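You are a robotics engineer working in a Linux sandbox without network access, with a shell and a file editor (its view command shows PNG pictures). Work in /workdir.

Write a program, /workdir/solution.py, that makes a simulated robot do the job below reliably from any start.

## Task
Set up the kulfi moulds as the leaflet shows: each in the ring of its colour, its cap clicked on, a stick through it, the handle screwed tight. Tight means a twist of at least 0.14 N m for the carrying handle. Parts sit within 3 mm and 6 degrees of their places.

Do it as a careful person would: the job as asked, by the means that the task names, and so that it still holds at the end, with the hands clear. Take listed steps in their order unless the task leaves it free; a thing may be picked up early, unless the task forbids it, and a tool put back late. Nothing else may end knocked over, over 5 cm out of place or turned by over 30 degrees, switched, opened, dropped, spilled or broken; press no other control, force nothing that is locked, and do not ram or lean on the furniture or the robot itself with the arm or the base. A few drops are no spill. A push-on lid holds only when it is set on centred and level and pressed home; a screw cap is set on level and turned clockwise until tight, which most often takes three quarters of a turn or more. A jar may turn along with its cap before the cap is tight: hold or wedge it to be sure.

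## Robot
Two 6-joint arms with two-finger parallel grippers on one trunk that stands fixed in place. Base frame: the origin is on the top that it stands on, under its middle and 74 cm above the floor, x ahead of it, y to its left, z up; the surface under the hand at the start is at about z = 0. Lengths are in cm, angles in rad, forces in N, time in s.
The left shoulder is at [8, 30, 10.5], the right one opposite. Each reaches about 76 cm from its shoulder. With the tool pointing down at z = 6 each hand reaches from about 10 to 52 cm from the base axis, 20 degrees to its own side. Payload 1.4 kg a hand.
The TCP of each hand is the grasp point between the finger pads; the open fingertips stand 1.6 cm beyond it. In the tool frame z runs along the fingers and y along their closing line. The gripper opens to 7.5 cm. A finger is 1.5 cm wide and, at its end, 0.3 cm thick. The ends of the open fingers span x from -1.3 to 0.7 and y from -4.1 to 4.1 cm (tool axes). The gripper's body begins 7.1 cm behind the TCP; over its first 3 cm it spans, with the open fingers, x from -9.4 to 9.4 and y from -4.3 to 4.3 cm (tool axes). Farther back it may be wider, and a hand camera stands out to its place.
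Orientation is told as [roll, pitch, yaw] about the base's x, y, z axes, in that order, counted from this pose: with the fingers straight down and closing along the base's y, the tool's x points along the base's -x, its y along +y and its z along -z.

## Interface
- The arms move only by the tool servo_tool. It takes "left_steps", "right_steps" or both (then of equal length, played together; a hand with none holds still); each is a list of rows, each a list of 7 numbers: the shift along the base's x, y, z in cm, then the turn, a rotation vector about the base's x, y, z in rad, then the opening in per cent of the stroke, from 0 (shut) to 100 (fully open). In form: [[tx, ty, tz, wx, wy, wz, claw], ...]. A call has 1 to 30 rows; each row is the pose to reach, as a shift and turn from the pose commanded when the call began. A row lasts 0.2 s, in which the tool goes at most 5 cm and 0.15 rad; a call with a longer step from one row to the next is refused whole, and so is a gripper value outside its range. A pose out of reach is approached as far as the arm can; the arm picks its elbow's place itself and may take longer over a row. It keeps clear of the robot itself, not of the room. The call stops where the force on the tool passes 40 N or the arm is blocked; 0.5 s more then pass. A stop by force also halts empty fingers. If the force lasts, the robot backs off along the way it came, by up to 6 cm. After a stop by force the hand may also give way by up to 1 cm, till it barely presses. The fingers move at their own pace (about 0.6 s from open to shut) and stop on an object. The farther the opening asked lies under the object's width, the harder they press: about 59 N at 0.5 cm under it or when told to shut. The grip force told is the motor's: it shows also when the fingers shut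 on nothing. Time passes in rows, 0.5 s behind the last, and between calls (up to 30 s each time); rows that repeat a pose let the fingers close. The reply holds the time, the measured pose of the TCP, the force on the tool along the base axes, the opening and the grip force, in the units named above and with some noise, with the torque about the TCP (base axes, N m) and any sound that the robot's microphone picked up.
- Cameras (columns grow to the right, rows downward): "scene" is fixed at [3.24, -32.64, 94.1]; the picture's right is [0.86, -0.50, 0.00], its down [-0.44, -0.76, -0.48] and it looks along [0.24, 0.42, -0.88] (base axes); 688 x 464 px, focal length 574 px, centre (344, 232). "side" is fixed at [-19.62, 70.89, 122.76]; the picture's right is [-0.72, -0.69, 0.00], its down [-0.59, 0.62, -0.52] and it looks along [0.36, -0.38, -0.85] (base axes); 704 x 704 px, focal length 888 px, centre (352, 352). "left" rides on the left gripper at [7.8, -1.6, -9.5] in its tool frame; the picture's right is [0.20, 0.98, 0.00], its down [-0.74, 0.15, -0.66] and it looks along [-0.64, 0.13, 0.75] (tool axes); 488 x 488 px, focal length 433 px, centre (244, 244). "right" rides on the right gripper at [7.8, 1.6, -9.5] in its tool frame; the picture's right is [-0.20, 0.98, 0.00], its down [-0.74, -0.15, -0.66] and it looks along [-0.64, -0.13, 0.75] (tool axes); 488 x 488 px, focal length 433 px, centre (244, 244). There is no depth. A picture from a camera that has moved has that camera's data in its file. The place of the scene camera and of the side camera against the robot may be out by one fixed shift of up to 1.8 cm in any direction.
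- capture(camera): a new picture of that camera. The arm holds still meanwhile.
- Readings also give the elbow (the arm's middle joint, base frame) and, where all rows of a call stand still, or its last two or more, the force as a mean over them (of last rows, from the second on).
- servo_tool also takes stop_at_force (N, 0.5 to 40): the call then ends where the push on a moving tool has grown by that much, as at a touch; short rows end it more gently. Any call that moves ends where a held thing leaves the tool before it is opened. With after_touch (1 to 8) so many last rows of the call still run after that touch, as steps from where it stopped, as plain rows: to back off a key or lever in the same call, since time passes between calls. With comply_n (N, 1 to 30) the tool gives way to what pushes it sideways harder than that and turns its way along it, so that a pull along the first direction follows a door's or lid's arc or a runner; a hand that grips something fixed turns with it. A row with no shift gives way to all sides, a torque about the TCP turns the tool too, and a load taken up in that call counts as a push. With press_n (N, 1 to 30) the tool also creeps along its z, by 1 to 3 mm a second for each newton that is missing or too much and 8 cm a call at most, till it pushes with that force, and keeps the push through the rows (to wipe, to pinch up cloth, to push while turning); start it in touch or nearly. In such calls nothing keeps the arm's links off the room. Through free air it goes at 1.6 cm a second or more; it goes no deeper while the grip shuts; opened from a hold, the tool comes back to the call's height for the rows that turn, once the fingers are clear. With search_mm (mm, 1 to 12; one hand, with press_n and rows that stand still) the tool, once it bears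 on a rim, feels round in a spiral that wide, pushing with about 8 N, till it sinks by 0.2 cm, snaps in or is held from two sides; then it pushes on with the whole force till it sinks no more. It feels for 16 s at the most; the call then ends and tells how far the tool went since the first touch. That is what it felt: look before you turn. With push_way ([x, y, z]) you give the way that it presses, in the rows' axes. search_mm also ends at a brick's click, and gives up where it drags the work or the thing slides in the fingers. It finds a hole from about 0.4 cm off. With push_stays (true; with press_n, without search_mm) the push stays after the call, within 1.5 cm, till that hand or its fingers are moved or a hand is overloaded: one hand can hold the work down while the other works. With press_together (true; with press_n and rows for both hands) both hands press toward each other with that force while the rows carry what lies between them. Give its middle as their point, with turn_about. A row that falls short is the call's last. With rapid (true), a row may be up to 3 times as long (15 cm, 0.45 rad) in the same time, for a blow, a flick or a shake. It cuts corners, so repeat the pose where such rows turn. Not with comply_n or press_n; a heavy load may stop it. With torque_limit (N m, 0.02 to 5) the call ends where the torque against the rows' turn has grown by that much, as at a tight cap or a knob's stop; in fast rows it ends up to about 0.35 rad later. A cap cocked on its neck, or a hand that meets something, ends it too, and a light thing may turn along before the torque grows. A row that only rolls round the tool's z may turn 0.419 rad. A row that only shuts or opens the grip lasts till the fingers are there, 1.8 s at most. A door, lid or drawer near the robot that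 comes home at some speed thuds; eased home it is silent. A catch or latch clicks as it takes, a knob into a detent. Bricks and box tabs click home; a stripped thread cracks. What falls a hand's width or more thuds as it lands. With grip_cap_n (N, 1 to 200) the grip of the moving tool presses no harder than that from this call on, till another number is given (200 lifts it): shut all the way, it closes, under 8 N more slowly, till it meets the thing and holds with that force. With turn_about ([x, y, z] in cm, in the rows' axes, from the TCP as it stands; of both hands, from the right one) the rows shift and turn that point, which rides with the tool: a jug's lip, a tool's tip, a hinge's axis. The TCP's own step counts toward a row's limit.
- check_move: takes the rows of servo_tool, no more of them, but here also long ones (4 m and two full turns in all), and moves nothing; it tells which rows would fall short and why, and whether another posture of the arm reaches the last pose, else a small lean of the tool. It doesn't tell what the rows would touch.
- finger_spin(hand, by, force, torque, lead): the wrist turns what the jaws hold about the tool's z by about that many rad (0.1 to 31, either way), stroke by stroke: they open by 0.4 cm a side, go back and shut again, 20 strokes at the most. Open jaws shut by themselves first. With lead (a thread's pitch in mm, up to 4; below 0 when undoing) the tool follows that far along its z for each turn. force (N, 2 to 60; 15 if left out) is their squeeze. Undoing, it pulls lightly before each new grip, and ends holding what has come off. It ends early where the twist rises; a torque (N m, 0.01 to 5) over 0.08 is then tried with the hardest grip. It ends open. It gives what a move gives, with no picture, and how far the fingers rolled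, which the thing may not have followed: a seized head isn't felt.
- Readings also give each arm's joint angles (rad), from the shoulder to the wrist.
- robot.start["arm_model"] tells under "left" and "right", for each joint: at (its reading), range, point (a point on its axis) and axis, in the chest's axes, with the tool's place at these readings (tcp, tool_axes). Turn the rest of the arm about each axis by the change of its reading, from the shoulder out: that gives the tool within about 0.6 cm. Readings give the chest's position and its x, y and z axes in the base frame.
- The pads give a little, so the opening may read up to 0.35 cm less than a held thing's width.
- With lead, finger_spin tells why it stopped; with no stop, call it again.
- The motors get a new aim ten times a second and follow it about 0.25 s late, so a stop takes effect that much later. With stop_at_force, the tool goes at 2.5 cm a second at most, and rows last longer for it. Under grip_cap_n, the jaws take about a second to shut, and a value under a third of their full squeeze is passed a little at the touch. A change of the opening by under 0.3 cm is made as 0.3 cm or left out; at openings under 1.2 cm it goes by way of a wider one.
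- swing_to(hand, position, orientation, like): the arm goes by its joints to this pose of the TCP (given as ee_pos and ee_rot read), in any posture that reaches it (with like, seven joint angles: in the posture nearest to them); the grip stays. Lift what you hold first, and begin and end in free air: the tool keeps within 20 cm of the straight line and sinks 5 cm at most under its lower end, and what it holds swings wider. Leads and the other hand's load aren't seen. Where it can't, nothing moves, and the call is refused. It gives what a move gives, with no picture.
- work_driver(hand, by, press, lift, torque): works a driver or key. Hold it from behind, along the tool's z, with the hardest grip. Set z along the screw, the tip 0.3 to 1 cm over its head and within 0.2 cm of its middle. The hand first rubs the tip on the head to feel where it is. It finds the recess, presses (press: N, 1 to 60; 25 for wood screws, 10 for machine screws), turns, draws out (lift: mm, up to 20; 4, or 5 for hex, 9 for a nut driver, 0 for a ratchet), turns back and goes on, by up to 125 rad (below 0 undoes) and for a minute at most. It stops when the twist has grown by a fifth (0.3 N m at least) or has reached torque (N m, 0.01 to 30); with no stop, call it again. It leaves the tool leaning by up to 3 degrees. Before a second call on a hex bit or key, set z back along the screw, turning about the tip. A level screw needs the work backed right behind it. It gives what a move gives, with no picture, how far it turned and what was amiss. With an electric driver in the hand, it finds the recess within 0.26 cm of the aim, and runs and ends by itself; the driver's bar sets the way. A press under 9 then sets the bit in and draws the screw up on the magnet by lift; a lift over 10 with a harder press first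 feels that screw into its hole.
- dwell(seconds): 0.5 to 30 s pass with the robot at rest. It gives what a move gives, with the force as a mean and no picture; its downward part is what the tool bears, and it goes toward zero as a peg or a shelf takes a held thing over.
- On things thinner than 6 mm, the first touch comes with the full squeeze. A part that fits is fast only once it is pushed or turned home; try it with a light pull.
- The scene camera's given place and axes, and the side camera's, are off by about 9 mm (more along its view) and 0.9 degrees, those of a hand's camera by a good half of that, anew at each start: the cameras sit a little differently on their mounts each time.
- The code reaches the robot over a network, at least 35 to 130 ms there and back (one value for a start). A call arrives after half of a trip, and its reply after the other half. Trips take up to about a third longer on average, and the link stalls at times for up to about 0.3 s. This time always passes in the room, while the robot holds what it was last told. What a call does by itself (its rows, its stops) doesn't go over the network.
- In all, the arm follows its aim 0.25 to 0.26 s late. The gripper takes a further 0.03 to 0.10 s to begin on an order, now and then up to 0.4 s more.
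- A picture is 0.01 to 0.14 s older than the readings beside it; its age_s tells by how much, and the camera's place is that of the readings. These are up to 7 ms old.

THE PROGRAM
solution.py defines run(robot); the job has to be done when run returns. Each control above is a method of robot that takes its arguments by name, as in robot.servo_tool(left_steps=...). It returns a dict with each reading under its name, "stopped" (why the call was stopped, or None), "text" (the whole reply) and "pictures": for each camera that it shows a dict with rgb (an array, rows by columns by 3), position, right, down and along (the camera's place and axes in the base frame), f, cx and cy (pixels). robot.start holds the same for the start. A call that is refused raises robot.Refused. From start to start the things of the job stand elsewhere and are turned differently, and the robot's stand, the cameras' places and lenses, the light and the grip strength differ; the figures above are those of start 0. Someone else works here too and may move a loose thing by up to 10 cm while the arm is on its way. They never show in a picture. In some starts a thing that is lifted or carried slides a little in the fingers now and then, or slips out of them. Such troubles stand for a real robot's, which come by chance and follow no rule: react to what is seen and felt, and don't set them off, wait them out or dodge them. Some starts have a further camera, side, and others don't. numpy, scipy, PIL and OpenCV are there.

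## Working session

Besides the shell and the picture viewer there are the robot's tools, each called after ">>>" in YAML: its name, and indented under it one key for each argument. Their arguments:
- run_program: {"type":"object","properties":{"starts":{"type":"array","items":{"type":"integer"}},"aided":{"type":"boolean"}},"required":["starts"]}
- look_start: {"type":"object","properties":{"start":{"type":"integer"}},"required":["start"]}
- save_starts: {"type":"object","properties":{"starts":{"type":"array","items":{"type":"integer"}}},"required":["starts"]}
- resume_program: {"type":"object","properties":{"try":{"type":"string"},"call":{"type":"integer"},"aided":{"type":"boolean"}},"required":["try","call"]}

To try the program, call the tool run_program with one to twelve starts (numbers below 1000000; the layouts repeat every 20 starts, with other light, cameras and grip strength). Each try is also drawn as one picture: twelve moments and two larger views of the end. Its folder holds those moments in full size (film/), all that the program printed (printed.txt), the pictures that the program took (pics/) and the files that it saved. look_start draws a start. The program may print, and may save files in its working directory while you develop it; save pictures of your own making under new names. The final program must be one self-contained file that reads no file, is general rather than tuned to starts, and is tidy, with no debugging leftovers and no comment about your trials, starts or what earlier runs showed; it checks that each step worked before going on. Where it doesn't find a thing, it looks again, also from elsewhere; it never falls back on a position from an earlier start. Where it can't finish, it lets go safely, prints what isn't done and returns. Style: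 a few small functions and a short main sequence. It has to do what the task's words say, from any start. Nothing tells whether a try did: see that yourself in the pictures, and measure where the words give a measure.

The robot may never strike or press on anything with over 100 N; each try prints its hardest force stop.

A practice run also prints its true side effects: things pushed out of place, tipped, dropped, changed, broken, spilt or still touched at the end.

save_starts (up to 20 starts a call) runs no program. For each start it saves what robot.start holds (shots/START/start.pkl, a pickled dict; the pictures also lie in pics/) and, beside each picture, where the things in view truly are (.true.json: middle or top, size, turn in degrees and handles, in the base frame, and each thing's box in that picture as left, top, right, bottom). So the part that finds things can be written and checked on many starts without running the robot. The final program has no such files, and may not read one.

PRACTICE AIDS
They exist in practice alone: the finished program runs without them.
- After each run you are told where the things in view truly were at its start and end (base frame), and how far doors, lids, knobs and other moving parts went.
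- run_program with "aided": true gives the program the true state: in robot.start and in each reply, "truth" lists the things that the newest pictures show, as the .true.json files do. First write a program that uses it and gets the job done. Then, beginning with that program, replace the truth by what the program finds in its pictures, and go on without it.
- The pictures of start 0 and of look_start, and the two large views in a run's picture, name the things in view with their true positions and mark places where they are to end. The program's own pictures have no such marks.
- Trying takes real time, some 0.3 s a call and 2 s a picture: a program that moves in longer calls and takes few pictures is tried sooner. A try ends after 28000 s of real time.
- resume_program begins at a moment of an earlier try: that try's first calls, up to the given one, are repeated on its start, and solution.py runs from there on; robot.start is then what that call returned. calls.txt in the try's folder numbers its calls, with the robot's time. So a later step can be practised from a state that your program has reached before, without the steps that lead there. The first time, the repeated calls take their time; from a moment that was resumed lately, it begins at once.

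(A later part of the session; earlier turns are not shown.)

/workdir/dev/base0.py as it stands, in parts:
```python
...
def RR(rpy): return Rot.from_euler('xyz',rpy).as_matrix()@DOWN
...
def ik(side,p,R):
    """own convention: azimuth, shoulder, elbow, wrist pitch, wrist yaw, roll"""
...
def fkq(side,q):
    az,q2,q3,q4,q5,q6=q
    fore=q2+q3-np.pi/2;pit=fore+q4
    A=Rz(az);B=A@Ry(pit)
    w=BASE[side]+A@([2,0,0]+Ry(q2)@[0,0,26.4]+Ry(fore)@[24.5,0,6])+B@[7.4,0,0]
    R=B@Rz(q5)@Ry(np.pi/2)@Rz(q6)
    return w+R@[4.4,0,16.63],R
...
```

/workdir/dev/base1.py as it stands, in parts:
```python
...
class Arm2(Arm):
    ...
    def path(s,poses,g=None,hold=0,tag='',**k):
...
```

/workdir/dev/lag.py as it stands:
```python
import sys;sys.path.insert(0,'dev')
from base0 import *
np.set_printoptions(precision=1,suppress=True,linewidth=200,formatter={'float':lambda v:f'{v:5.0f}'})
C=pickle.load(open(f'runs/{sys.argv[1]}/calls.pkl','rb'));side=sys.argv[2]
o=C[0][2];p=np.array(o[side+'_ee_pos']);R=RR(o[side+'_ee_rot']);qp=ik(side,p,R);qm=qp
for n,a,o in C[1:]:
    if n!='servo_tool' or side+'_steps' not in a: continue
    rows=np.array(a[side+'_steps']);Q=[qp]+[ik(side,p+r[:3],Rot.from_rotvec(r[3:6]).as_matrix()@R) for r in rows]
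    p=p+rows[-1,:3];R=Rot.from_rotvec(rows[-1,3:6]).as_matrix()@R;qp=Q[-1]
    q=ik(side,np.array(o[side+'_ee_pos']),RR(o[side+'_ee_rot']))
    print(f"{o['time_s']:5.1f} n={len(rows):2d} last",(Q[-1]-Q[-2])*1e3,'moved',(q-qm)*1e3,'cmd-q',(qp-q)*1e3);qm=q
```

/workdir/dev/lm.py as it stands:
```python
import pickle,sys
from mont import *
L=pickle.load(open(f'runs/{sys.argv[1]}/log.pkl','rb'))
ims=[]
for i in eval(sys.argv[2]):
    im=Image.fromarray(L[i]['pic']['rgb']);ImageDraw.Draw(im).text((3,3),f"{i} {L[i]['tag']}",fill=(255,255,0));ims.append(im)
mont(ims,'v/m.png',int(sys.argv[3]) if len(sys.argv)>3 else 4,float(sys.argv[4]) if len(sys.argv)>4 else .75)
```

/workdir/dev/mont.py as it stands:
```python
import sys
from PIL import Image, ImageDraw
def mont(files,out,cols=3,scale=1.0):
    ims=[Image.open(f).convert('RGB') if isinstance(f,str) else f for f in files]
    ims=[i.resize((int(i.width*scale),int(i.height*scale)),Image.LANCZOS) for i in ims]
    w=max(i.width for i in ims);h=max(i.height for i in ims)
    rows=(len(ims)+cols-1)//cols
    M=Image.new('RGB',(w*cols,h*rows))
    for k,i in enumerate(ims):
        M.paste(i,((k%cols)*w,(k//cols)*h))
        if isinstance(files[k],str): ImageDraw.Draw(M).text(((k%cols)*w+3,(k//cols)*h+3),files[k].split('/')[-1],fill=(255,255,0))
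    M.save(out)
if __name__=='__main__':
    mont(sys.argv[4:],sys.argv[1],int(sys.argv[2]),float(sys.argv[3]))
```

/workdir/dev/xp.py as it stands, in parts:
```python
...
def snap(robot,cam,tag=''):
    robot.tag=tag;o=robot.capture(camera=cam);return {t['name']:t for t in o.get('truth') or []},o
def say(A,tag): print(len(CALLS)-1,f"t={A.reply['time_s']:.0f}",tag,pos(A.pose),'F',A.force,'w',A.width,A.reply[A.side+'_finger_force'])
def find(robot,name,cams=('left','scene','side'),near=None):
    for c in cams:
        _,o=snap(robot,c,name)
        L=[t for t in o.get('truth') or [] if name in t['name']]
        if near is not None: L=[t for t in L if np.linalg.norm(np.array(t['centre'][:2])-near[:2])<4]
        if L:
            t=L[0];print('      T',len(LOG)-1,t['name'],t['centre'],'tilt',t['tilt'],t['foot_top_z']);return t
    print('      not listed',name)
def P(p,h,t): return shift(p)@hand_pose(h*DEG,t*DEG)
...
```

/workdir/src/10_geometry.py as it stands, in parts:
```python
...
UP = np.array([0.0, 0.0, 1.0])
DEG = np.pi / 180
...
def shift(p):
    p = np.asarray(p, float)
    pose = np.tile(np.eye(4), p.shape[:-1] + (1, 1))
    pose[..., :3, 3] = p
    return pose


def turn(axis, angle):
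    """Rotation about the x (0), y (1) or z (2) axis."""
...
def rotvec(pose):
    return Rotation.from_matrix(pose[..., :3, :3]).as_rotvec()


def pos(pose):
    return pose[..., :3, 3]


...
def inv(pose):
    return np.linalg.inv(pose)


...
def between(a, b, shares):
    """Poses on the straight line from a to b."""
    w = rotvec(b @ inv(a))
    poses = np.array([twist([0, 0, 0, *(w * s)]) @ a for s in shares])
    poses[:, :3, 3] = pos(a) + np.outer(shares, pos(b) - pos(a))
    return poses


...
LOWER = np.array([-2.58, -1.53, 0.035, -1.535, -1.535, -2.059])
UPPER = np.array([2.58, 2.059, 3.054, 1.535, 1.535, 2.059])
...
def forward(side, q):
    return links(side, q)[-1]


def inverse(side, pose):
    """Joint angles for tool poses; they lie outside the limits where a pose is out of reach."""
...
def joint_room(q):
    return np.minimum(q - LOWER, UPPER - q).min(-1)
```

View /workdir/v/m.png

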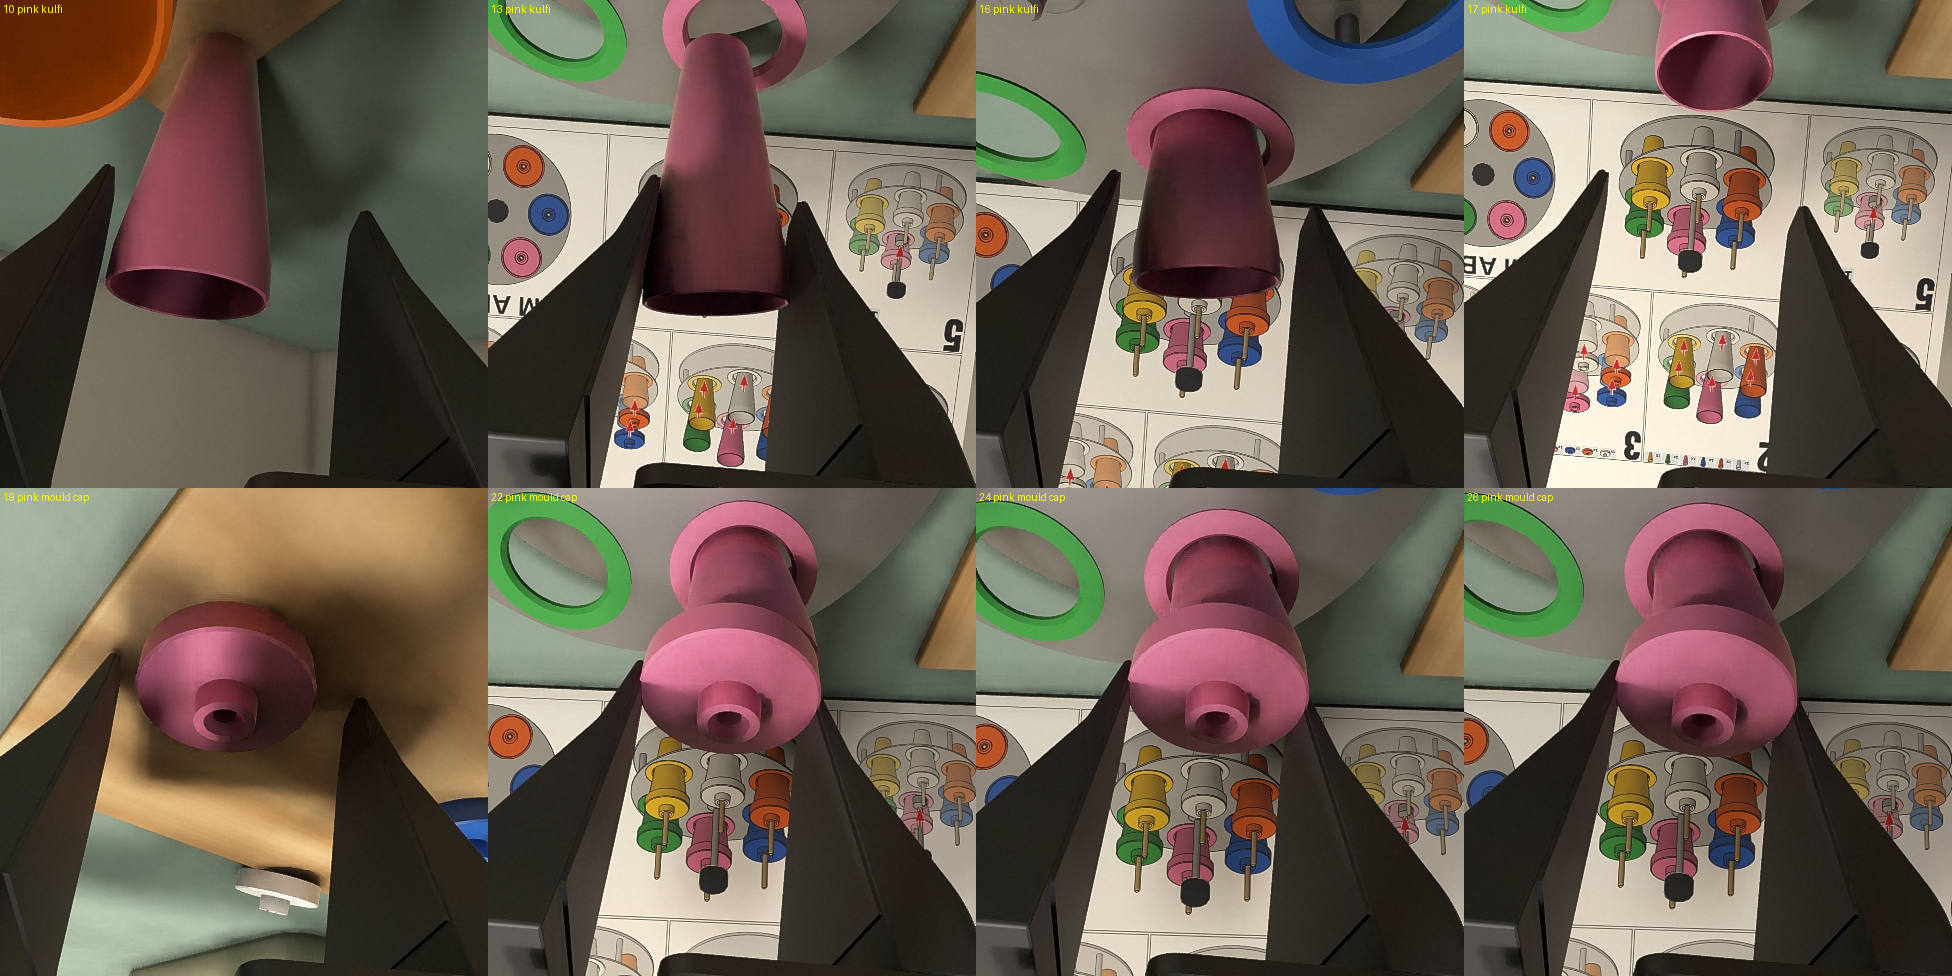

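```bash
cd /workdir; python3 dev/lag.py 009_start0 left | cut -c1-150 | sed 's/last.*moved/moved/' | head -56
```

```text
  1.6 n= 5 moved [   11  -401   194  -124   -20   -43] cmd-q [    1    -7     8   -13    -3   -14]
  2.9 n= 4 moved [  -30  -147   146  -158   111  -184] cmd-q [  -10   -12     6   -10    12   -13]
  4.7 n= 6 moved [  424  -181   223    31  -194   383] cmd-q [    0    -8    14     8    -9     5]
  6.3 n= 5 moved [   -5   -14   194  -173     0    -2] cmd-q [   -4   -11    14   -15    -9   -11]
  8.3 n= 7 moved [   -2     8   160  -175    -3    -8] cmd-q [   -1     8    11   -10    -5    -5]
  9.0 n= 1 moved [    3    -0    -1     5     4     3] cmd-q [    4    -9   -15    12     8    11]
 12.1 n= 1 moved [    1    -1    -0     2    -0     1] cmd-q [    3    -8   -14    10     8    11]
 13.6 n= 5 moved [   -0    35  -465   431     3     6] cmd-q [    2     7   -18    13     5     6]
 16.2 n=10 moved [ -577   121   -94   -11   -53   107] cmd-q [   -9     5   -14   -17    -8     5]
 17.8 n= 5 moved [ -322   114  -104   -43   132  -290] cmd-q [   -6    11   -15   -12    10    -8]
 19.3 n= 5 moved [    4   -18   259  -222     4    -2] cmd-q [    2   -17     9   -12     8    -7]
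 20.1 n= 1 moved [   -5    -7    -0     0    -3     1] cmd-q [   -1   -17   -17   -13    -9    10]
 20.8 n= 1 moved [    5     1    -1    -0     0     4] cmd-q [    2   -18   -19   -13    -9     6]
 21.6 n= 1 moved [   -6    -4    -1    -0     1    -1] cmd-q [   -1   -14   -21   -14   -10   -10]
 22.4 n= 1 moved [    1   -22    23     0     1    -2] cmd-q [   -8   -12     8    13    10   -15]
 23.1 n= 1 moved [   -3     1    -2     3     2   -10] cmd-q [   -9     9   -16    12     9   -11]
 24.0 n= 1 moved [   -2     2    -2     0    -3     7] cmd-q [   -7     8   -17   -14    -8     7]
 24.8 n= 1 moved [    4     1    -2    -1     3    -1] cmd-q [    1   -11   -16   -15     8    -9]
 26.8 n= 7 moved [   -3    -1   116  -116     2    -5] cmd-q [   -5    10     6   -10     5    -5]
 28.4 n= 5 moved [   -1    17    79   -93    -7     2] cmd-q [   -4     8    12   -12    -6    11]
 29.4 n= 1 moved [   -1     1    -0     1     1     2] cmd-q [   -2     7    12   -13    -6     8]
 31.4 n= 7 moved [    6    -4  -330   339     2     4] cmd-q [    1     4   -14     8    10     4]
 35.2 n=16 moved [ -138   143  -280   403   491 -1239] cmd-q [   -6    15   -20    13    13    -5]
 39.4 n=18 moved [ 1288   438  -442  -279  -495  1252] cmd-q [    4    11    -7    12   -13     9]
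 40.9 n= 5 moved [    2   -20   254  -204    -7     3] cmd-q [    3   -25     4    -9    -9     6]
 41.8 n= 1 moved [   -4    -2    -5     3     3    -2] cmd-q [   -2   -31   -17    12    10   -10]
 42.6 n= 1 moved [    4    -2    -8     3     0    -0] cmd-q [    3   -29   -13    10    11   -11]
 43.6 n= 1 moved [   -3    -7    13    -8     7    -3] cmd-q [   -3   -22     3    -6     5    -9]
 44.3 n= 1 moved [    3     1     0     1    -4     4] cmd-q [    3   -23   -22    17   -12     6]
 46.1 n= 6 moved [    1    -1   153  -153    -4    -4] cmd-q [    1   -21    12   -16   -10    -7]
 46.9 n= 1 moved [   -4    -3     4    -8     4     1] cmd-q [   -2   -18     8   -13     7     9]
 47.7 n= 1 moved [    4     1    -2     2    -3     6] cmd-q [    2   -19   -15    13    -9     4]
 48.4 n= 1 moved [   -4    -0     0    -0    -1    -3] cmd-q [   -2   -19   -18    15    -8   -11]
 49.2 n= 1 moved [    4    -0    -5     4     2    -1] cmd-q [    2   -19   -16    12     8   -13]
 52.2 n= 1 moved [    1    -1    -7     4     1    -7] cmd-q [    1   -18    -9     8     7    -6]
 53.8 n= 5 moved [   -7    77  -570   491    -1     7] cmd-q [   -0    18   -18    12   -11     7]
 57.1 n=14 moved [ -870  -715   866  -136    38   -85] cmd-q [   -5   -10    14     1     7    -7]
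 58.5 n= 4 moved [   92   209  -199   -21   -38    88] cmd-q [   10     8    -6   -19   -15    13]
 60.1 n= 5 moved [    6   -22   266  -239   -11    10] cmd-q [    8   -17    13   -17   -10     8]
 60.8 n= 1 moved [    0    -3     2    -1     8    -8] cmd-q [    7   -21    10    15     6    -6]
 61.6 n= 1 moved [   -4    -8     0     8    -4     1] cmd-q [   -1   -13   -15    10    -9    10]
 62.4 n= 1 moved [    2     3    -2     1     1    -0] cmd-q [    6     9   -15   -18   -10    11]
 63.1 n= 1 moved [    1    -1     1    -4    -1     3] cmd-q [    7    10   -16   -19   -10    10]
 63.9 n= 1 moved [    4   -20    36   -11    -4     4] cmd-q [    6   -19     7   -10    -6     6]
 64.7 n= 1 moved [   -5   -11    -0     4     4    -5] cmd-q [   -0   -15   -18    17     9    -8]
 65.4 n= 1 moved [    4     0    -1    10     1    -3] cmd-q [    4     9   -22    11     7    -5]
 66.2 n= 1 moved [    0     1    -4     1    -4     2] cmd-q [    4     9   -23   -18    -7    10]
 68.2 n= 7 moved [    1    -1   114  -123    -0     7] cmd-q [    3    13     6   -12    -5     4]
 69.8 n= 5 moved [   -2    17    76   -86     3   -13] cmd-q [    3    13    14   -16     8    -2]
 70.8 n= 1 moved [   -0     5     0    -0     2    -0] cmd-q [    4     8    13   -16     6    -2]
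 72.8 n= 7 moved [    1    -3  -322   326    -2     6] cmd-q [    3     1   -19    17   -10    10]
 76.0 n=13 moved [ -967   415  -514   355    17   -91] cmd-q [   -5    15   -15    11    -8     9]
 78.0 n= 7 moved [   -4    -5   418  -407     2    -1] cmd-q [   -2     8     9   -14    -8    10]
 79.8 n= 6 moved [   -1     1   119  -133    -1     0] cmd-q [    0    17    15   -19    -7     9]
 80.5 n= 1 moved [    4    -1     2    -2     2    -2] cmd-q [    2    25    15   -21     8    -8]
 81.3 n= 1 moved [   -4    -1     1    -0    -4     3] cmd-q [   -2    26    14   -23    -7     7]
```

```bash
cd /workdir; cat > dev/stiff.py <<'E'
import sys;sys.path.insert(0,'dev');sys.path.insert(0,'.')
from base0 import *
C=pickle.load(open('runs/009_start0/calls.pkl','rb'));side='left'
o=C[0][2];p=np.array(o[side+'_ee_pos']);R=RR(o[side+'_ee_rot']);D=[];T=[]
for n,a,o in C[1:]:
    if n!='servo_tool' or side+'_steps' not in a: continue
    rows=np.array(a[side+'_steps']);p=p+rows[-1,:3];R=Rot.from_rotvec(rows[-1,3:6]).as_matrix()@R;qp=ik(side,p,R)
    q=ik(side,np.array(o[side+'_ee_pos']),RR(o[side+'_ee_rot']));p0,R0=fkq(side,q)
    J=np.array([np.r_[(fkq(side,q+1e-5*e)[0]-p0)/100,Rot.from_matrix(fkq(side,q+1e-5*e)[1]@R0.T).as_rotvec()]/1e-5 for e in np.eye(6)])
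    D.append(qp-q);T.append(-J@np.r_[o[side+'_force'],o[side+'_wrist_torque']])
D=np.array(D);T=np.array(T)
for j in range(6):
    k,b=np.polyfit(D[:,j],T[:,j],1);print(j,k,b,(T[:,j]-k*D[:,j]-b).std())
print(D[-8:]*1e3);print(T[-8:])
E
python3 dev/stiff.py; sed -n 76,86p runs/009_start0/calls.txt
```

```text
0 15.146147732945439 -0.04760360646065365 0.2118667130196307
1 42.420601193104176 0.20924684568673604 0.9301246239686143
2 60.91421423235112 0.16222130963817144 0.5212557836760532
3 -6.330562901808672 -0.12061130335416767 0.5088520604227116
4 5.788083640864197 -0.005980983185894795 0.1078948399386518
5 3.501362513852641 -0.007104070347233083 0.040239552815420195
[[ -3.283  -6.362   6.69  -14.748   6.99  -11.207]
 [  2.735   8.628   8.09  -16.505  -9.822 -10.574]
 [ -1.653   9.232  22.157 -32.905  -9.879   6.273]
 [  1.206  16.713  35.216 -37.67  -20.394 -10.444]
 [ -2.796  35.089  35.151 -36.435 -30.575 -11.96 ]
 [  0.925  41.015  41.195 -41.449 -30.511 -15.271]
 [ -4.066  44.043  48.944 -49.246 -33.05  -16.13 ]
 [ -3.578  48.563  55.625 -54.52  -36.679 -14.633]]
[[-0.004  0.404  0.681  0.328 -0.032 -0.054]
 [ 0.182  0.777  0.858  0.198  0.024 -0.023]
 [-0.036  0.529  0.316 -0.136 -0.022  0.018]
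 [-0.1    2.755  2.724  0.492 -0.11  -0.014]
 [-0.111  3.932  3.275  0.117 -0.165 -0.069]
 [-0.234  3.843  2.975 -0.126 -0.24  -0.047]
 [-0.409  4.659  3.803  0.067 -0.361 -0.149]
 [-0.521  5.062  4.047 -0.013 -0.415 -0.102]]
76 82.0 s servo_tool
77 82.8 s servo_tool
78 82.8 s capture
79 84.8 s servo_tool
80 86.5 s servo_tool
81 89.7 s servo_tool
82 91.3 s servo_tool
83 91.3 s capture
84 92.1 s servo_tool
85 92.1 s capture
86 92.9 s servo_tool
```

```bash
cd /workdir; cat > src/20_arm.py <<'E'


# ---------------------------------------------------------------- arms

FRICTION = np.array([3, 10, 12, 12, 9, 8]) * 1e-3      # how far each joint stops short of its command
STIFFNESS = np.array([80, 80, 80, 10, 10, 10]) * 100   # N cm / rad
WRIST_LEAD = np.array([0, 0, 0, 0.55, 0.55, 0.55])     # rows by which the slower joints are led
FULL_OPENING = 7.5


def eased(n):
    shares = np.arange(1, n + 1) / n
    return shares - np.sin(2 * np.pi * shares) / 9


class Failed(Exception):
    """A step did not work."""


class Arm:
    """One arm. Its poses are true ones: the readings, corrected by the calibrated joint offsets."""

    def __init__(self, robot, side):
        self.robot, self.side = robot, side
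        self.offset = np.zeros(6)
        self.opening = FULL_OPENING
        self.note(robot.start)
        self.aim = self.read

    def note(self, reply):
        side = self.side
        pose = shift(reply[side + "_ee_pos"])
        pose[:3, :3] = Rotation.from_euler("xyz", reply[side + "_ee_rot"]).as_matrix()
        self.read = inverse(side, pose @ turn(1, np.pi))
        self.width = reply[side + "_grip_width"]
        self.force = np.array(reply[side + "_force"])
        self.reply = reply

    @property
    def q(self):
        return self.read + self.offset

    @property
    def pose(self):
        return forward(self.side, self.q)

    def jacobian(self, point):
        """Shift of a point that rides with the tool, and turn of the tool, for each joint."""
        pose, moved = self.pose, forward(self.side, self.q + 1e-5 * np.eye(6))
        return np.c_[pos(moved @ shift(point)) - pos(pose @ shift(point)), rotvec(moved @ inv(pose))].T / 1e-5

    def send(self, commands, **options):
        """Plays commanded joint angles as rows, in as many calls as it takes. False if it was stopped."""
        poses = [forward(self.side, self.aim)]
        for pose in forward(self.side, np.array(commands)):
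            n = int(max(np.linalg.norm(pos(pose) - pos(poses[-1])) / 4.9, np.linalg.norm(rotvec(pose @ inv(poses[-1]))) / 0.147)) + 1
            poses.extend(between(poses[-1], pose, np.arange(1, n + 1) / n))
        for first in range(0, len(poses) - 1, 30):
            start, part = poses[first], np.array(poses[first + 1:first + 31])
            claw = np.full(len(part), 100 * self.opening / FULL_OPENING)
            rows = np.c_[pos(part) - pos(start), rotvec(part @ inv(start)), claw].tolist()
            self.note(self.robot.servo_tool(**{self.side + "_steps": rows}, **options))
            if self.reply["stopped"] or "reach" in self.reply["text"]:
                self.aim = self.read
                return False
        self.aim = commands[-1]
        return True

    def follow(self, path, rest=1, **options):
        """Moves through true joint angles, one a row, making up for friction and for the slow wrist."""
        path = np.clip(path - self.offset, LOWER, UPPER)
        path = np.vstack([self.read, path, path[-1]])
        held, slack, commands = self.read, np.clip(self.aim - self.read, -2.5 * FRICTION, 2.5 * FRICTION), []
        for before, now, after in zip(path, path[1:], path[2:]):
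            way, moves = np.sign(now - held), abs(now - held) > 1e-3
            slack = np.where(moves, way * np.maximum(way * slack, FRICTION), slack)
            held = np.where(moves, now, held)
            commands.append(held + slack + WRIST_LEAD * (after - before) / 2 * (len(path) > 3))
        commands += [held + slack] * rest
        return self.send(np.clip(commands, LOWER - 0.02, UPPER + 0.02), **options)

    def line(self, goal, step=3.0, rest=1, **options):
        """Moves the tool straight to goal, easing in and out."""
        start = self.pose
        n = int(max(np.linalg.norm(pos(goal) - pos(start)) / step, np.linalg.norm(rotvec(goal @ inv(start))) / 0.09)) + 1
        path = inverse(self.side, between(start, goal, eased(n)))
        if joint_room(path - self.offset).min() < -0.03:
            raise Failed("a straight move leaves the arm's reach")
        return self.follow(path, rest, **options)

    def settle(self, goal, point=(0, 0, 0), within=0.08, height=0.25):
        """Brings a point that rides with the tool to where goal has it; the wrist makes the last millimetres."""
        for _ in range(5):
            miss = pos(goal @ shift(point)) - pos(self.pose @ shift(point))
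            twisted = rotvec(goal @ inv(self.pose))
            if np.hypot(*miss[:2]) > 0.6 or abs(miss[2]) > height or np.linalg.norm(twisted) > 2.5 * DEG:
                self.line(goal, 0.6, rest=0)
            elif np.hypot(*miss[:2]) > within:
                weights = np.array([1, 1, 0.1, 2, 2, 2])
                change = np.linalg.lstsq(weights[:, None] * self.jacobian(point)[:, 3:], weights * np.r_[miss, twisted], rcond=None)[0]
                self.follow(np.array([self.q + np.r_[0, 0, 0, change]]))
            else:
                return

    def press(self, force, point=(0, 0, 0), rows=4):
        """Bears down through a point that rides with the tool, by leading the soft joints."""
        bend = self.jacobian(point)[2] * -force / STIFFNESS
        return self.send(self.aim + np.outer(np.arange(1, rows + 1) / rows, bend))

    def grip(self, opening, force=None):
        self.opening = opening
        self.send([self.aim], **({"grip_cap_n": force} if force else {}))
E
cat > dev/e6.py <<'E'
def work(robot):
    L=Arm(robot,'left');L.offset=np.radians([-1.803,-1.236,1.414,-1.545,2.09,1.643]);L.opening=0
    L.aim=L.read+np.array([0,.01,-.015,.013,0,0])
    s=np.array([32.9,13.95,0]);h=-30
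    p=s+15*UP;L.line(P(p,h,10));p[2]=11.6;L.line(P(p,h,10),1);say(L,'hover');L.settle(P(p,h,10))
    for i in range(2):
        t=find(robot,'pink mould cap');p=pos(L.pose)+(s-t['centre'])*[1,1,0];L.settle(P(p,h,10),within=.06);say(L,'over')
    t=find(robot,'pink mould cap')
    L.line(shift([0,0,-1.5])@L.pose,.4);say(L,'set');find(robot,'pink mould cap')
    for i in range(6):
        L.press(5);say(L,'press');
        if i%2: find(robot,'pink mould cap')
    L.line(L.pose);say(L,'relax');L.grip(6.5);find(robot,'pink mould cap');find(robot,'yellow kulfi')
    L.line(shift([0,0,5])@L.pose);find(robot,'pink mould cap')
E
cat src/10_geometry.py src/20_arm.py dev/xp.py dev/e6.py > solution.py
```

```text
(no output)
```

>>> resume_program:
  try: "009_start0"
  call: 80
  aided: true

```text
start 0: the program ran to its end; ended at 108 s after 27 calls; force stops 0; side effects: none; picture: runs/010_start0/film.png
truly, at the start (base frame, cm): kulfi stand middle [33.0, 21.0, 3.3], turned -90.0 degrees; yellow kulfi mould middle [29.4, 38.2, 5.3], turned -112.0 degrees; bamboo stick middle [40.7, 1.5, 7.7], turned 90.0 degrees; green kulfi mould middle [13.4, 55.9, 1.7], turned -94.0 degrees; bamboo stick middle [40.7, -3.5, 7.7], turned 90.0 degrees; pink kulfi mould middle [42.9, 55.9, 5.3], turned -45.0 degrees; bamboo stick middle [40.7, -8.5, 7.7], turned 90.0 degrees; blue kulfi mould middle [21.4, 40.7, 5.3], turned 90.0 degrees; bamboo stick middle [44.7, 1.5, 7.7], turned 90.0 degrees; orange kulfi mould middle [37.6, 48.6, 5.3], turned 76.0 degrees; bamboo stick middle [44.7, -3.5, 7.7], turned 90.0 degrees; white kulfi mould middle [21.0, 47.2, 5.3], turned -135.0 degrees; bamboo stick middle [44.7, -8.5, 7.7], turned 90.0 degrees; yellow mould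 cap middle [7.6, -13.7, 1.0], turned 6.0 degrees; green mould cap middle [47.5, -15.4, 1.4], turned -58.0 degrees; pink mould cap middle [21.7, -3.5, 1.9], turned 90.0 degrees
truly, at the end (base frame, cm): kulfi stand middle [33.0, 21.0, 3.3], turned -90.0 degrees; yellow kulfi mould middle [32.9, 14.0, 5.1], turned -152.0 degrees; bamboo stick middle [40.7, 1.5, 7.7], turned 90.0 degrees; green kulfi mould middle [13.4, 55.9, 1.7], turned -94.0 degrees; bamboo stick middle [40.7, -3.5, 7.7], turned 90.0 degrees; pink kulfi mould middle [39.0, 24.4, 5.2], turned -88.0 degrees; bamboo stick middle [40.7, -8.5, 7.7], turned 90.0 degrees; blue kulfi mould middle [21.4, 40.7, 5.3], turned 90.0 degrees; bamboo stick middle [44.7, 1.5, 7.7], turned 90.0 degrees; orange kulfi mould middle [37.6, 48.6, 5.3], turned 76.0 degrees; bamboo stick middle [44.7, -3.5, 7.7], turned 90.0 degrees; white kulfi mould middle [21.0, 47.2, 5.3], turned -135.0 degrees; bamboo stick middle [44.7, -8.5, 7.7], turned 90.0 degrees; yellow mould cap middle [7.6, -13.7, 1.0], turned 6.0 degrees; green mould cap middle [47.5, -15.4, 1.4], turned -58.0 degrees; pink mould cap middle [32.9, 14.0, 9.7], turned 121.0 degrees
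2 t=90 hover [33.03 13.91 11.49] F [ 2.9 -1.4  1.4] w 4.96 21.6
      T 0 pink mould cap [33.0, 14.2, 10.8] tilt 1 [9.8, 11.8]
8 t=95 over [32.81 13.79 11.49] F [ 1.4 -0.9 -0.4] w 4.96 21.0
      T 1 pink mould cap [32.9, 14.0, 10.8] tilt 0 [9.8, 11.8]
9 t=95 over [32.81 13.79 11.49] F [ 1.4 -0.9 -0.4] w 4.96 21.0
      T 2 pink mould cap [32.9, 14.0, 10.8] tilt 0 [9.8, 11.8]
11 t=97 set [32.84 13.8  10.41] F [ 1.9 -0.9  7.5] w 4.96 21.1
      T 3 pink mould cap [32.9, 13.9, 9.8] tilt 0 [8.8, 10.7]
13 t=98 press [32.85 13.8  10.36] F [ 1.5  0.1 10. ] w 4.96 21.1
14 t=100 press [32.85 13.81 10.32] F [ 1.2  0.  13.9] w 4.96 21.7
      T 4 pink mould cap [33.0, 13.9, 9.7] tilt 0 [8.8, 10.7]
16 t=101 press [32.85 13.74 10.22] F [ 0.9  0.1 18.6] w 4.96 21.2
   ## 17 None ['heard: snap']
17 t=102 press [32.83 13.79  9.99] F [ 0.2  0.1 21.1] w 4.96 22.0
      T 5 pink mould cap [33.0, 13.8, 9.6] tilt 1 [8.6, 10.6]
19 t=104 press [32.75 13.86  9.51] F [-0.4  1.7 23.8] w 4.96 21.8
20 t=105 press [32.69 13.97  9.1 ] F [ 0.7 -0.8 24.7] w 4.96 21.5
      T 6 pink mould cap [33.0, 13.9, 9.6] tilt 1 [8.6, 10.6]
22 t=106 relax [32.87 13.79  9.64] F [-0.2 -0.2 10.8] w 4.96 21.9
      T 7 pink mould cap [32.9, 14.0, 9.7] tilt 0 [8.7, 10.6]
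      T 8 yellow kulfi mould [32.9, 14.0, 5.1] tilt 0 [0.7, 9.5]
      T 9 pink mould cap [32.9, 14.0, 9.7] tilt 0 [8.7, 10.6]
```

```bash
cd /workdir; tail -3 runs/010_start0/calls.txt; cat > dev/e7.py <<'E'
def work(robot):
    L=Arm(robot,'left');L.offset=np.radians([-1.803,-1.236,1.414,-1.545,2.09,1.643]);L.opening=2.6
    L.aim=L.read+np.array([0,.005,-.013,.013,0,0])
    L.line(P([33,14,19],-30,30))
    s=np.array([40.7,1.5,0]);h=-40
    L.line(P(s+19*UP,h,30));L.line(P(s+17*UP,h,30),1);L.settle(P(s+17*UP,h,30));find(robot,'stick',near=s)
    L.line(P(s+12*UP,h,30),.8);say(L,'at');L.settle(P(s+12*UP,h,30));find(robot,'stick',near=s)
    L.grip(0,15);say(L,'grip');find(robot,'stick',near=s)
    L.line(shift([0,0,5])@L.pose,.8);say(L,'out');L.line(P(s+24.5*UP,h,30));find(robot,'stick',near=s)
    c=np.array([32.9,14,0]);h=-30
    L.line(P(c+24.5*UP,h,30));p=c+22.6*UP;L.line(P(p,h,30),.8);L.settle(P(p,h,30))
    for i in range(2):
        t=find(robot,'stick',near=c);L.settle(shift((c-t['centre'])*[1,1,0])@L.pose,point=pos(inv(L.pose)@shift(t['centre'])),within=.06);say(L,'over')
    t=find(robot,'stick',near=c)
    L.line(shift([0,0,-2])@L.pose,.4);say(L,'in');find(robot,'stick',near=c)
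    L.line(shift([0,0,-3])@L.pose,.6);say(L,'in');find(robot,'stick',near=c)
    L.grip(2.5);say(L,'open');find(robot,'stick',near=c);robot.dwell(seconds=1);find(robot,'stick',near=c)
E
cat src/10_geometry.py src/20_arm.py dev/xp.py dev/e7.py > solution.py
```

```text
105 107.1 s capture
106 108.2 s servo_tool
107 108.3 s capture
```

>>> resume_program:
  try: "010_start0"
  call: 106
  aided: true

```text
start 0: the program ran to its end; ended at 148 s after 44 calls; force stops 0; side effects: none; picture: runs/011_start0/film.png
truly, at the start (base frame, cm): kulfi stand middle [33.0, 21.0, 3.3], turned -90.0 degrees; yellow kulfi mould middle [29.4, 38.2, 5.3], turned -112.0 degrees; bamboo stick middle [40.7, 1.5, 7.7], turned 90.0 degrees; green kulfi mould middle [13.4, 55.9, 1.7], turned -94.0 degrees; bamboo stick middle [40.7, -3.5, 7.7], turned 90.0 degrees; pink kulfi mould middle [42.9, 55.9, 5.3], turned -45.0 degrees; bamboo stick middle [40.7, -8.5, 7.7], turned 90.0 degrees; blue kulfi mould middle [21.4, 40.7, 5.3], turned 90.0 degrees; bamboo stick middle [44.7, 1.5, 7.7], turned 90.0 degrees; orange kulfi mould middle [37.6, 48.6, 5.3], turned 76.0 degrees; bamboo stick middle [44.7, -3.5, 7.7], turned 90.0 degrees; white kulfi mould middle [21.0, 47.2, 5.3], turned -135.0 degrees; bamboo stick middle [44.7, -8.5, 7.7], turned 90.0 degrees; yellow mould cap middle [7.6, -13.7, 1.0], turned 6.0 degrees; green mould cap middle [47.5, -15.4, 1.4], turned -58.0 degrees; pink mould cap middle [21.7, -3.5, 1.9], turned 90.0 degrees
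truly, at the end (base frame, cm): kulfi stand middle [33.0, 21.0, 3.3], turned -90.0 degrees; yellow kulfi mould middle [33.0, 14.0, 5.1], turned -156.0 degrees; bamboo stick middle [41.7, 9.7, 3.6], turned 151.0 degrees; green kulfi mould middle [13.4, 55.9, 1.7], turned -94.0 degrees; bamboo stick middle [40.7, -3.5, 7.7], turned 90.0 degrees; pink kulfi mould middle [39.0, 24.4, 5.2], turned -88.0 degrees; bamboo stick middle [40.7, -8.5, 7.7], turned 90.0 degrees; blue kulfi mould middle [21.4, 40.7, 5.3], turned 90.0 degrees; bamboo stick middle [44.7, 1.5, 7.7], turned 90.0 degrees; orange kulfi mould middle [37.6, 48.6, 5.3], turned 76.0 degrees; bamboo stick middle [44.7, -3.5, 7.7], turned 90.0 degrees; white kulfi mould middle [21.0, 47.2, 5.3], turned -135.0 degrees; bamboo stick middle [44.7, -8.5, 7.7], turned 90.0 degrees; yellow mould cap middle [7.6, -13.7, 1.0], turned 6.0 degrees; green mould cap middle [47.5, -15.4, 1.4], turned -58.0 degrees; pink mould cap middle [33.0, 14.0, 9.7], turned 117.0 degrees
      T 0 bamboo stick [40.7, 1.5, 7.7] tilt 0 [0.9, 14.4]
8 t=118 at [40.65  1.58 11.8 ] F [ 2.7 -1.2  0.8] w 2.64 0.0
      T 1 bamboo stick [40.7, 1.5, 7.7] tilt 0 [0.9, 14.4]
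14 t=124 grip [40.5   1.33 11.86] F [ 1.1 -1.1  0.2] w 0.52 19.5
      T 2 bamboo stick [40.8, 1.6, 7.7] tilt 1 [0.9, 14.4]
16 t=127 out [40.18  1.54 17.07] F [-2.1  2.6 -2.6] w 0.52 19.4
      T 3 bamboo stick [41.2, 1.7, 20.5] tilt 4 [13.8, 27.3]
      T 4 bamboo stick [33.0, 13.9, 18.8] tilt 4 [12.0, 25.5]
27 t=137 over [32.69 14.03 22.51] F [ 0.6 -1.   0.7] w 0.52 19.1
      T 5 bamboo stick [32.8, 14.1, 18.7] tilt 3 [11.9, 25.4]
31 t=140 over [32.75 13.98 22.55] F [ 0.7 -0.7  1.1] w 0.52 19.6
      T 6 bamboo stick [32.9, 14.1, 18.7] tilt 4 [12.0, 25.5]
33 t=142 in [32.92 13.96 21.16] F [ 1.8 -0.5  2.4] w 0.52 18.6
      T 7 bamboo stick [33.2, 14.0, 17.3] tilt 5 [10.6, 24.1]
35 t=144 in [34.52 12.94 20.89] F [ 2.5 -1.3  8.1] w 0.52 17.7
      T 8 bamboo stick [34.2, 13.4, 17.3] tilt 8 [10.6, 24.0]
37 t=146 open [33.24 13.69 19.19] F [0.  0.1 1.1] w 2.52 0.0
      not listed stick
      not listed stick
```

```bash
cd /workdir; python3 dev/lm.py 011_start0 "[0,1,2,3,4,6,7,8]" 4 1
```

```text
(no output)
```

View /workdir/v/m.png

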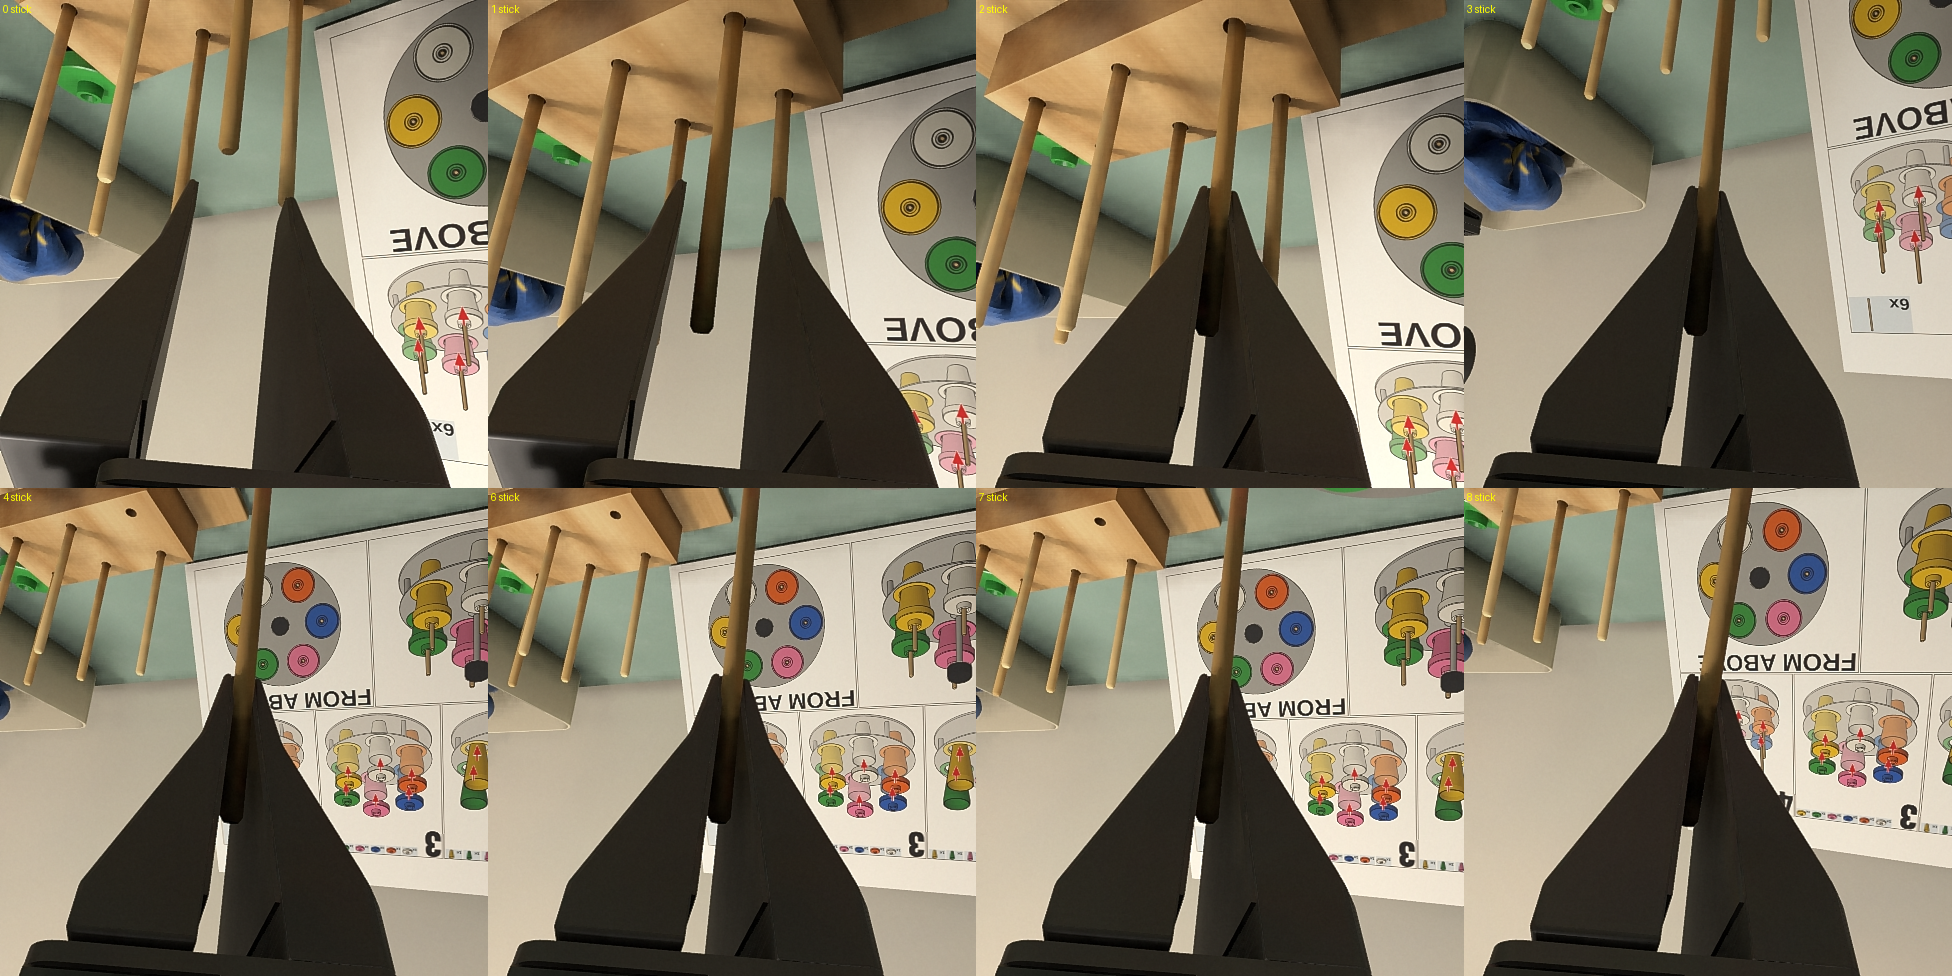

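```bash
cd /workdir; sed -n 134,141p runs/011_start0/calls.txt; cat > dev/e7.py <<'E'
def work(robot):
    L=Arm(robot,'left');L.offset=np.radians([-1.803,-1.236,1.414,-1.545,2.09,1.643]);L.opening=0
    C=pickle.load(open('/workdir/runs/011_start0/calls.pkl','rb'))
    c=np.array([32.9,14,0])
    L.line(shift([-.42,.15,-.7])@L.pose,.3);say(L,'x');print(find(robot,'stick',near=c))
    L.line(shift([0,0,-1.5])@L.pose,.3);say(L,'in');find(robot,'stick',near=c)
    L.line(shift([0,0,-2])@L.pose,.5);say(L,'in');find(robot,'stick',near=c)
    L.grip(2.5);say(L,'open');find(robot,'stick',near=c);robot.dwell(seconds=1);find(robot,'stick',near=c)
    L.line(P([27,20,20],-30,10));find(robot,'stick',near=c)
    L.opening=7.5
    L.line(P([33,40,19],10,15));snap(robot,'left');L.line(P([38,46,15],20,10));snap(robot,'left');L.line(P([42,43,13],30,5));snap(robot,'left')
E
cat src/10_geometry.py src/20_arm.py dev/xp.py dev/e7.py | grep -v "C=pickle" > solution.py
```

```text
134 137.5 s capture
135 138.4 s servo_tool
136 139.4 s servo_tool
137 140.3 s servo_tool
138 140.4 s capture
139 142.3 s servo_tool
140 142.4 s capture
141 144.3 s servo_tool
```

>>> resume_program:
  try: "011_start0"
  call: 137
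  aided: true

```text
start 0: the program ran to its end; ended at 156 s after 24 calls; force stops 0; side effects: none; picture: runs/012_start0/film.png
truly, at the start (base frame, cm): kulfi stand middle [33.0, 21.0, 3.3], turned -90.0 degrees; yellow kulfi mould middle [29.4, 38.2, 5.3], turned -112.0 degrees; bamboo stick middle [40.7, 1.5, 7.7], turned 90.0 degrees; green kulfi mould middle [13.4, 55.9, 1.7], turned -94.0 degrees; bamboo stick middle [40.7, -3.5, 7.7], turned 90.0 degrees; pink kulfi mould middle [42.9, 55.9, 5.3], turned -45.0 degrees; bamboo stick middle [40.7, -8.5, 7.7], turned 90.0 degrees; blue kulfi mould middle [21.4, 40.7, 5.3], turned 90.0 degrees; bamboo stick middle [44.7, 1.5, 7.7], turned 90.0 degrees; orange kulfi mould middle [37.6, 48.6, 5.3], turned 76.0 degrees; bamboo stick middle [44.7, -3.5, 7.7], turned 90.0 degrees; white kulfi mould middle [21.0, 47.2, 5.3], turned -135.0 degrees; bamboo stick middle [44.7, -8.5, 7.7], turned 90.0 degrees; yellow mould cap middle [7.6, -13.7, 1.0], turned 6.0 degrees; green mould cap middle [47.5, -15.4, 1.4], turned -58.0 degrees; pink mould cap middle [21.7, -3.5, 1.9], turned 90.0 degrees
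truly, at the end (base frame, cm): kulfi stand middle [33.0, 21.0, 3.3], turned -90.0 degrees; yellow kulfi mould middle [33.0, 13.9, 5.1], turned -152.0 degrees; bamboo stick middle [37.0, 10.3, 5.7], turned -25.0 degrees; green kulfi mould middle [13.4, 55.9, 1.7], turned -94.0 degrees; bamboo stick middle [40.7, -3.5, 7.7], turned 90.0 degrees; pink kulfi mould middle [39.0, 24.4, 5.2], turned -88.0 degrees; bamboo stick middle [40.7, -8.5, 7.7], turned 90.0 degrees; blue kulfi mould middle [21.4, 40.7, 5.3], turned 90.0 degrees; bamboo stick middle [44.7, 1.5, 7.7], turned 90.0 degrees; orange kulfi mould middle [37.6, 48.6, 5.3], turned 76.0 degrees; bamboo stick middle [44.7, -3.5, 7.7], turned 90.0 degrees; white kulfi mould middle [21.0, 47.2, 5.3], turned -135.0 degrees; bamboo stick middle [44.7, -8.5, 7.7], turned 90.0 degrees; yellow mould cap middle [7.6, -13.7, 1.0], turned 6.0 degrees; green mould cap middle [47.5, -15.4, 1.4], turned -58.0 degrees; pink mould cap middle [33.0, 13.9, 9.7], turned 121.0 degrees
1 t=142 x [31.93 14.56 21.68] F [ 1.3 -2.1  3.1] w 0.52 19.9
      T 0 bamboo stick [32.0, 14.7, 17.9] tilt 3 [11.1, 24.6]
{'name': 'bamboo stick', 'centre': [32.0, 14.7, 17.9], 'size': [0.6, 0.6, 13.5], 'yaw': 101.0, 'tilt': 3, 'foot_top_z': [11.1, 24.6]}
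3 t=144 in [31.8  14.56 20.39] F [2.2 0.1 3. ] w 0.52 19.7
      T 1 bamboo stick [31.9, 14.7, 16.6] tilt 3 [9.8, 23.4]
5 t=146 in [32.73 14.03 20.23] F [ 1.5 -1.2  6.9] w 0.52 17.7
      T 2 bamboo stick [32.5, 14.3, 16.5] tilt 5 [9.8, 23.3]
7 t=147 open [32.04 14.44 19.32] F [-0.1  0.1  0.9] w 2.52 0.1
      not listed stick
      not listed stick
      not listed stick
```

```bash
cd /workdir; cat > dev/e7.py <<'E'
def work(robot):
    L=Arm(robot,'left');L.offset=np.radians([-1.803,-1.236,1.414,-1.545,2.09,1.643]);L.opening=0
    L.aim=L.read+np.array([0,0,0,0,0,0])
    c=np.array([32.95,14,0]);g=c-.4*np.array([.866,-.5,0])
    L.send([L.aim+[0,0,.004,0,0,0]])
    for i in range(4):
        t=find(robot,'stick',near=c);L.settle(shift((g-t['centre'])*[1,1,0]+[0,0,17.8-t['centre'][2]])@L.pose,point=pos(inv(L.pose)@shift(t['centre'])),within=.06);say(L,'over')
    L.line(shift([0,0,-1.5])@L.pose,.3);say(L,'in');t=find(robot,'stick',near=c)
    L.line(shift([0,0,-2])@L.pose,.5);say(L,'in');find(robot,'stick',near=c)
    L.grip(2.5);say(L,'open');find(robot,'stick',near=c);robot.dwell(seconds=1);find(robot,'stick',near=c)
    L.line(P([27,20,20],-30,10));find(robot,'stick',near=c)
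E
cat src/10_geometry.py src/20_arm.py dev/xp.py dev/e7.py > solution.py; python3 dev/lm.py 012_start0 "[-3,-2,-1]" 3 1.3
```

```text
(no output)
```

>>> resume_program:
  try: "011_start0"
  call: 137
  aided: true

```text
start 0: the program ran to its end; ended at 168 s after 34 calls; force stops 0; side effects: none; picture: runs/013_start0/film.png
truly, at the start (base frame, cm): kulfi stand middle [33.0, 21.0, 3.3], turned -90.0 degrees; yellow kulfi mould middle [29.4, 38.2, 5.3], turned -112.0 degrees; bamboo stick middle [40.7, 1.5, 7.7], turned 90.0 degrees; green kulfi mould middle [13.4, 55.9, 1.7], turned -94.0 degrees; bamboo stick middle [40.7, -3.5, 7.7], turned 90.0 degrees; pink kulfi mould middle [42.9, 55.9, 5.3], turned -45.0 degrees; bamboo stick middle [40.7, -8.5, 7.7], turned 90.0 degrees; blue kulfi mould middle [21.4, 40.7, 5.3], turned 90.0 degrees; bamboo stick middle [44.7, 1.5, 7.7], turned 90.0 degrees; orange kulfi mould middle [37.6, 48.6, 5.3], turned 76.0 degrees; bamboo stick middle [44.7, -3.5, 7.7], turned 90.0 degrees; white kulfi mould middle [21.0, 47.2, 5.3], turned -135.0 degrees; bamboo stick middle [44.7, -8.5, 7.7], turned 90.0 degrees; yellow mould cap middle [7.6, -13.7, 1.0], turned 6.0 degrees; green mould cap middle [47.5, -15.4, 1.4], turned -58.0 degrees; pink mould cap middle [21.7, -3.5, 1.9], turned 90.0 degrees
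truly, at the end (base frame, cm): kulfi stand middle [33.0, 21.0, 3.3], turned -90.0 degrees; yellow kulfi mould middle [33.1, 13.9, 5.1], turned -153.0 degrees; bamboo stick middle [33.0, 14.0, 7.9], turned 96.0 degrees; green kulfi mould middle [13.4, 55.9, 1.7], turned -94.0 degrees; bamboo stick middle [40.7, -3.5, 7.7], turned 90.0 degrees; pink kulfi mould middle [39.0, 24.4, 5.2], turned -88.0 degrees; bamboo stick middle [40.7, -8.5, 7.7], turned 90.0 degrees; blue kulfi mould middle [21.4, 40.7, 5.3], turned 90.0 degrees; bamboo stick middle [44.7, 1.5, 7.7], turned 90.0 degrees; orange kulfi mould middle [37.6, 48.6, 5.3], turned 76.0 degrees; bamboo stick middle [44.7, -3.5, 7.7], turned 90.0 degrees; white kulfi mould middle [21.0, 47.2, 5.3], turned -135.0 degrees; bamboo stick middle [44.7, -8.5, 7.7], turned 90.0 degrees; yellow mould cap middle [7.6, -13.7, 1.0], turned 6.0 degrees; green mould cap middle [47.5, -15.4, 1.4], turned -58.0 degrees; pink mould cap middle [33.1, 13.9, 9.7], turned 120.0 degrees
      T 0 bamboo stick [32.9, 14.1, 18.7] tilt 4 [12.0, 25.5]
7 t=146 over [32.15 14.36 21.7 ] F [-2.1  0.6 -1.8] w 0.52 18.8
      T 1 bamboo stick [32.3, 14.4, 17.9] tilt 4 [11.1, 24.7]
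13 t=151 over [32.16 14.33 21.46] F [-0.9  0.2 -1.2] w 0.52 19.3
      T 2 bamboo stick [32.2, 14.4, 17.7] tilt 3 [10.9, 24.4]
19 t=156 over [32.48 14.09 21.6 ] F [-0.8  0.8 -1.4] w 0.52 19.2
      T 3 bamboo stick [32.6, 14.1, 17.8] tilt 4 [11.0, 24.6]
24 t=159 over [32.49 14.17 21.57] F [-1.8  0.8 -0.8] w 0.52 19.1
25 t=161 in [32.36 14.4  20.12] F [ 2.1 -1.2  2.1] w 0.52 18.9
      T 4 bamboo stick [32.5, 14.4, 16.3] tilt 4 [9.6, 23.1]
27 t=163 in [32.18 14.46 18.08] F [ 1.8 -1.1  2.3] w 0.52 19.5
      T 5 bamboo stick [32.4, 14.5, 14.3] tilt 4 [7.5, 21.1]
29 t=164 open [32.17 14.49 18.04] F [ 2.4 -1.5  2. ] w 2.52 0.0
      T 6 bamboo stick [33.0, 14.0, 7.9] tilt 3 [1.1, 14.6]
      T 7 bamboo stick [33.0, 14.0, 7.9] tilt 3 [1.1, 14.6]
      T 8 bamboo stick [33.0, 14.0, 7.9] tilt 3 [1.1, 14.6]
```

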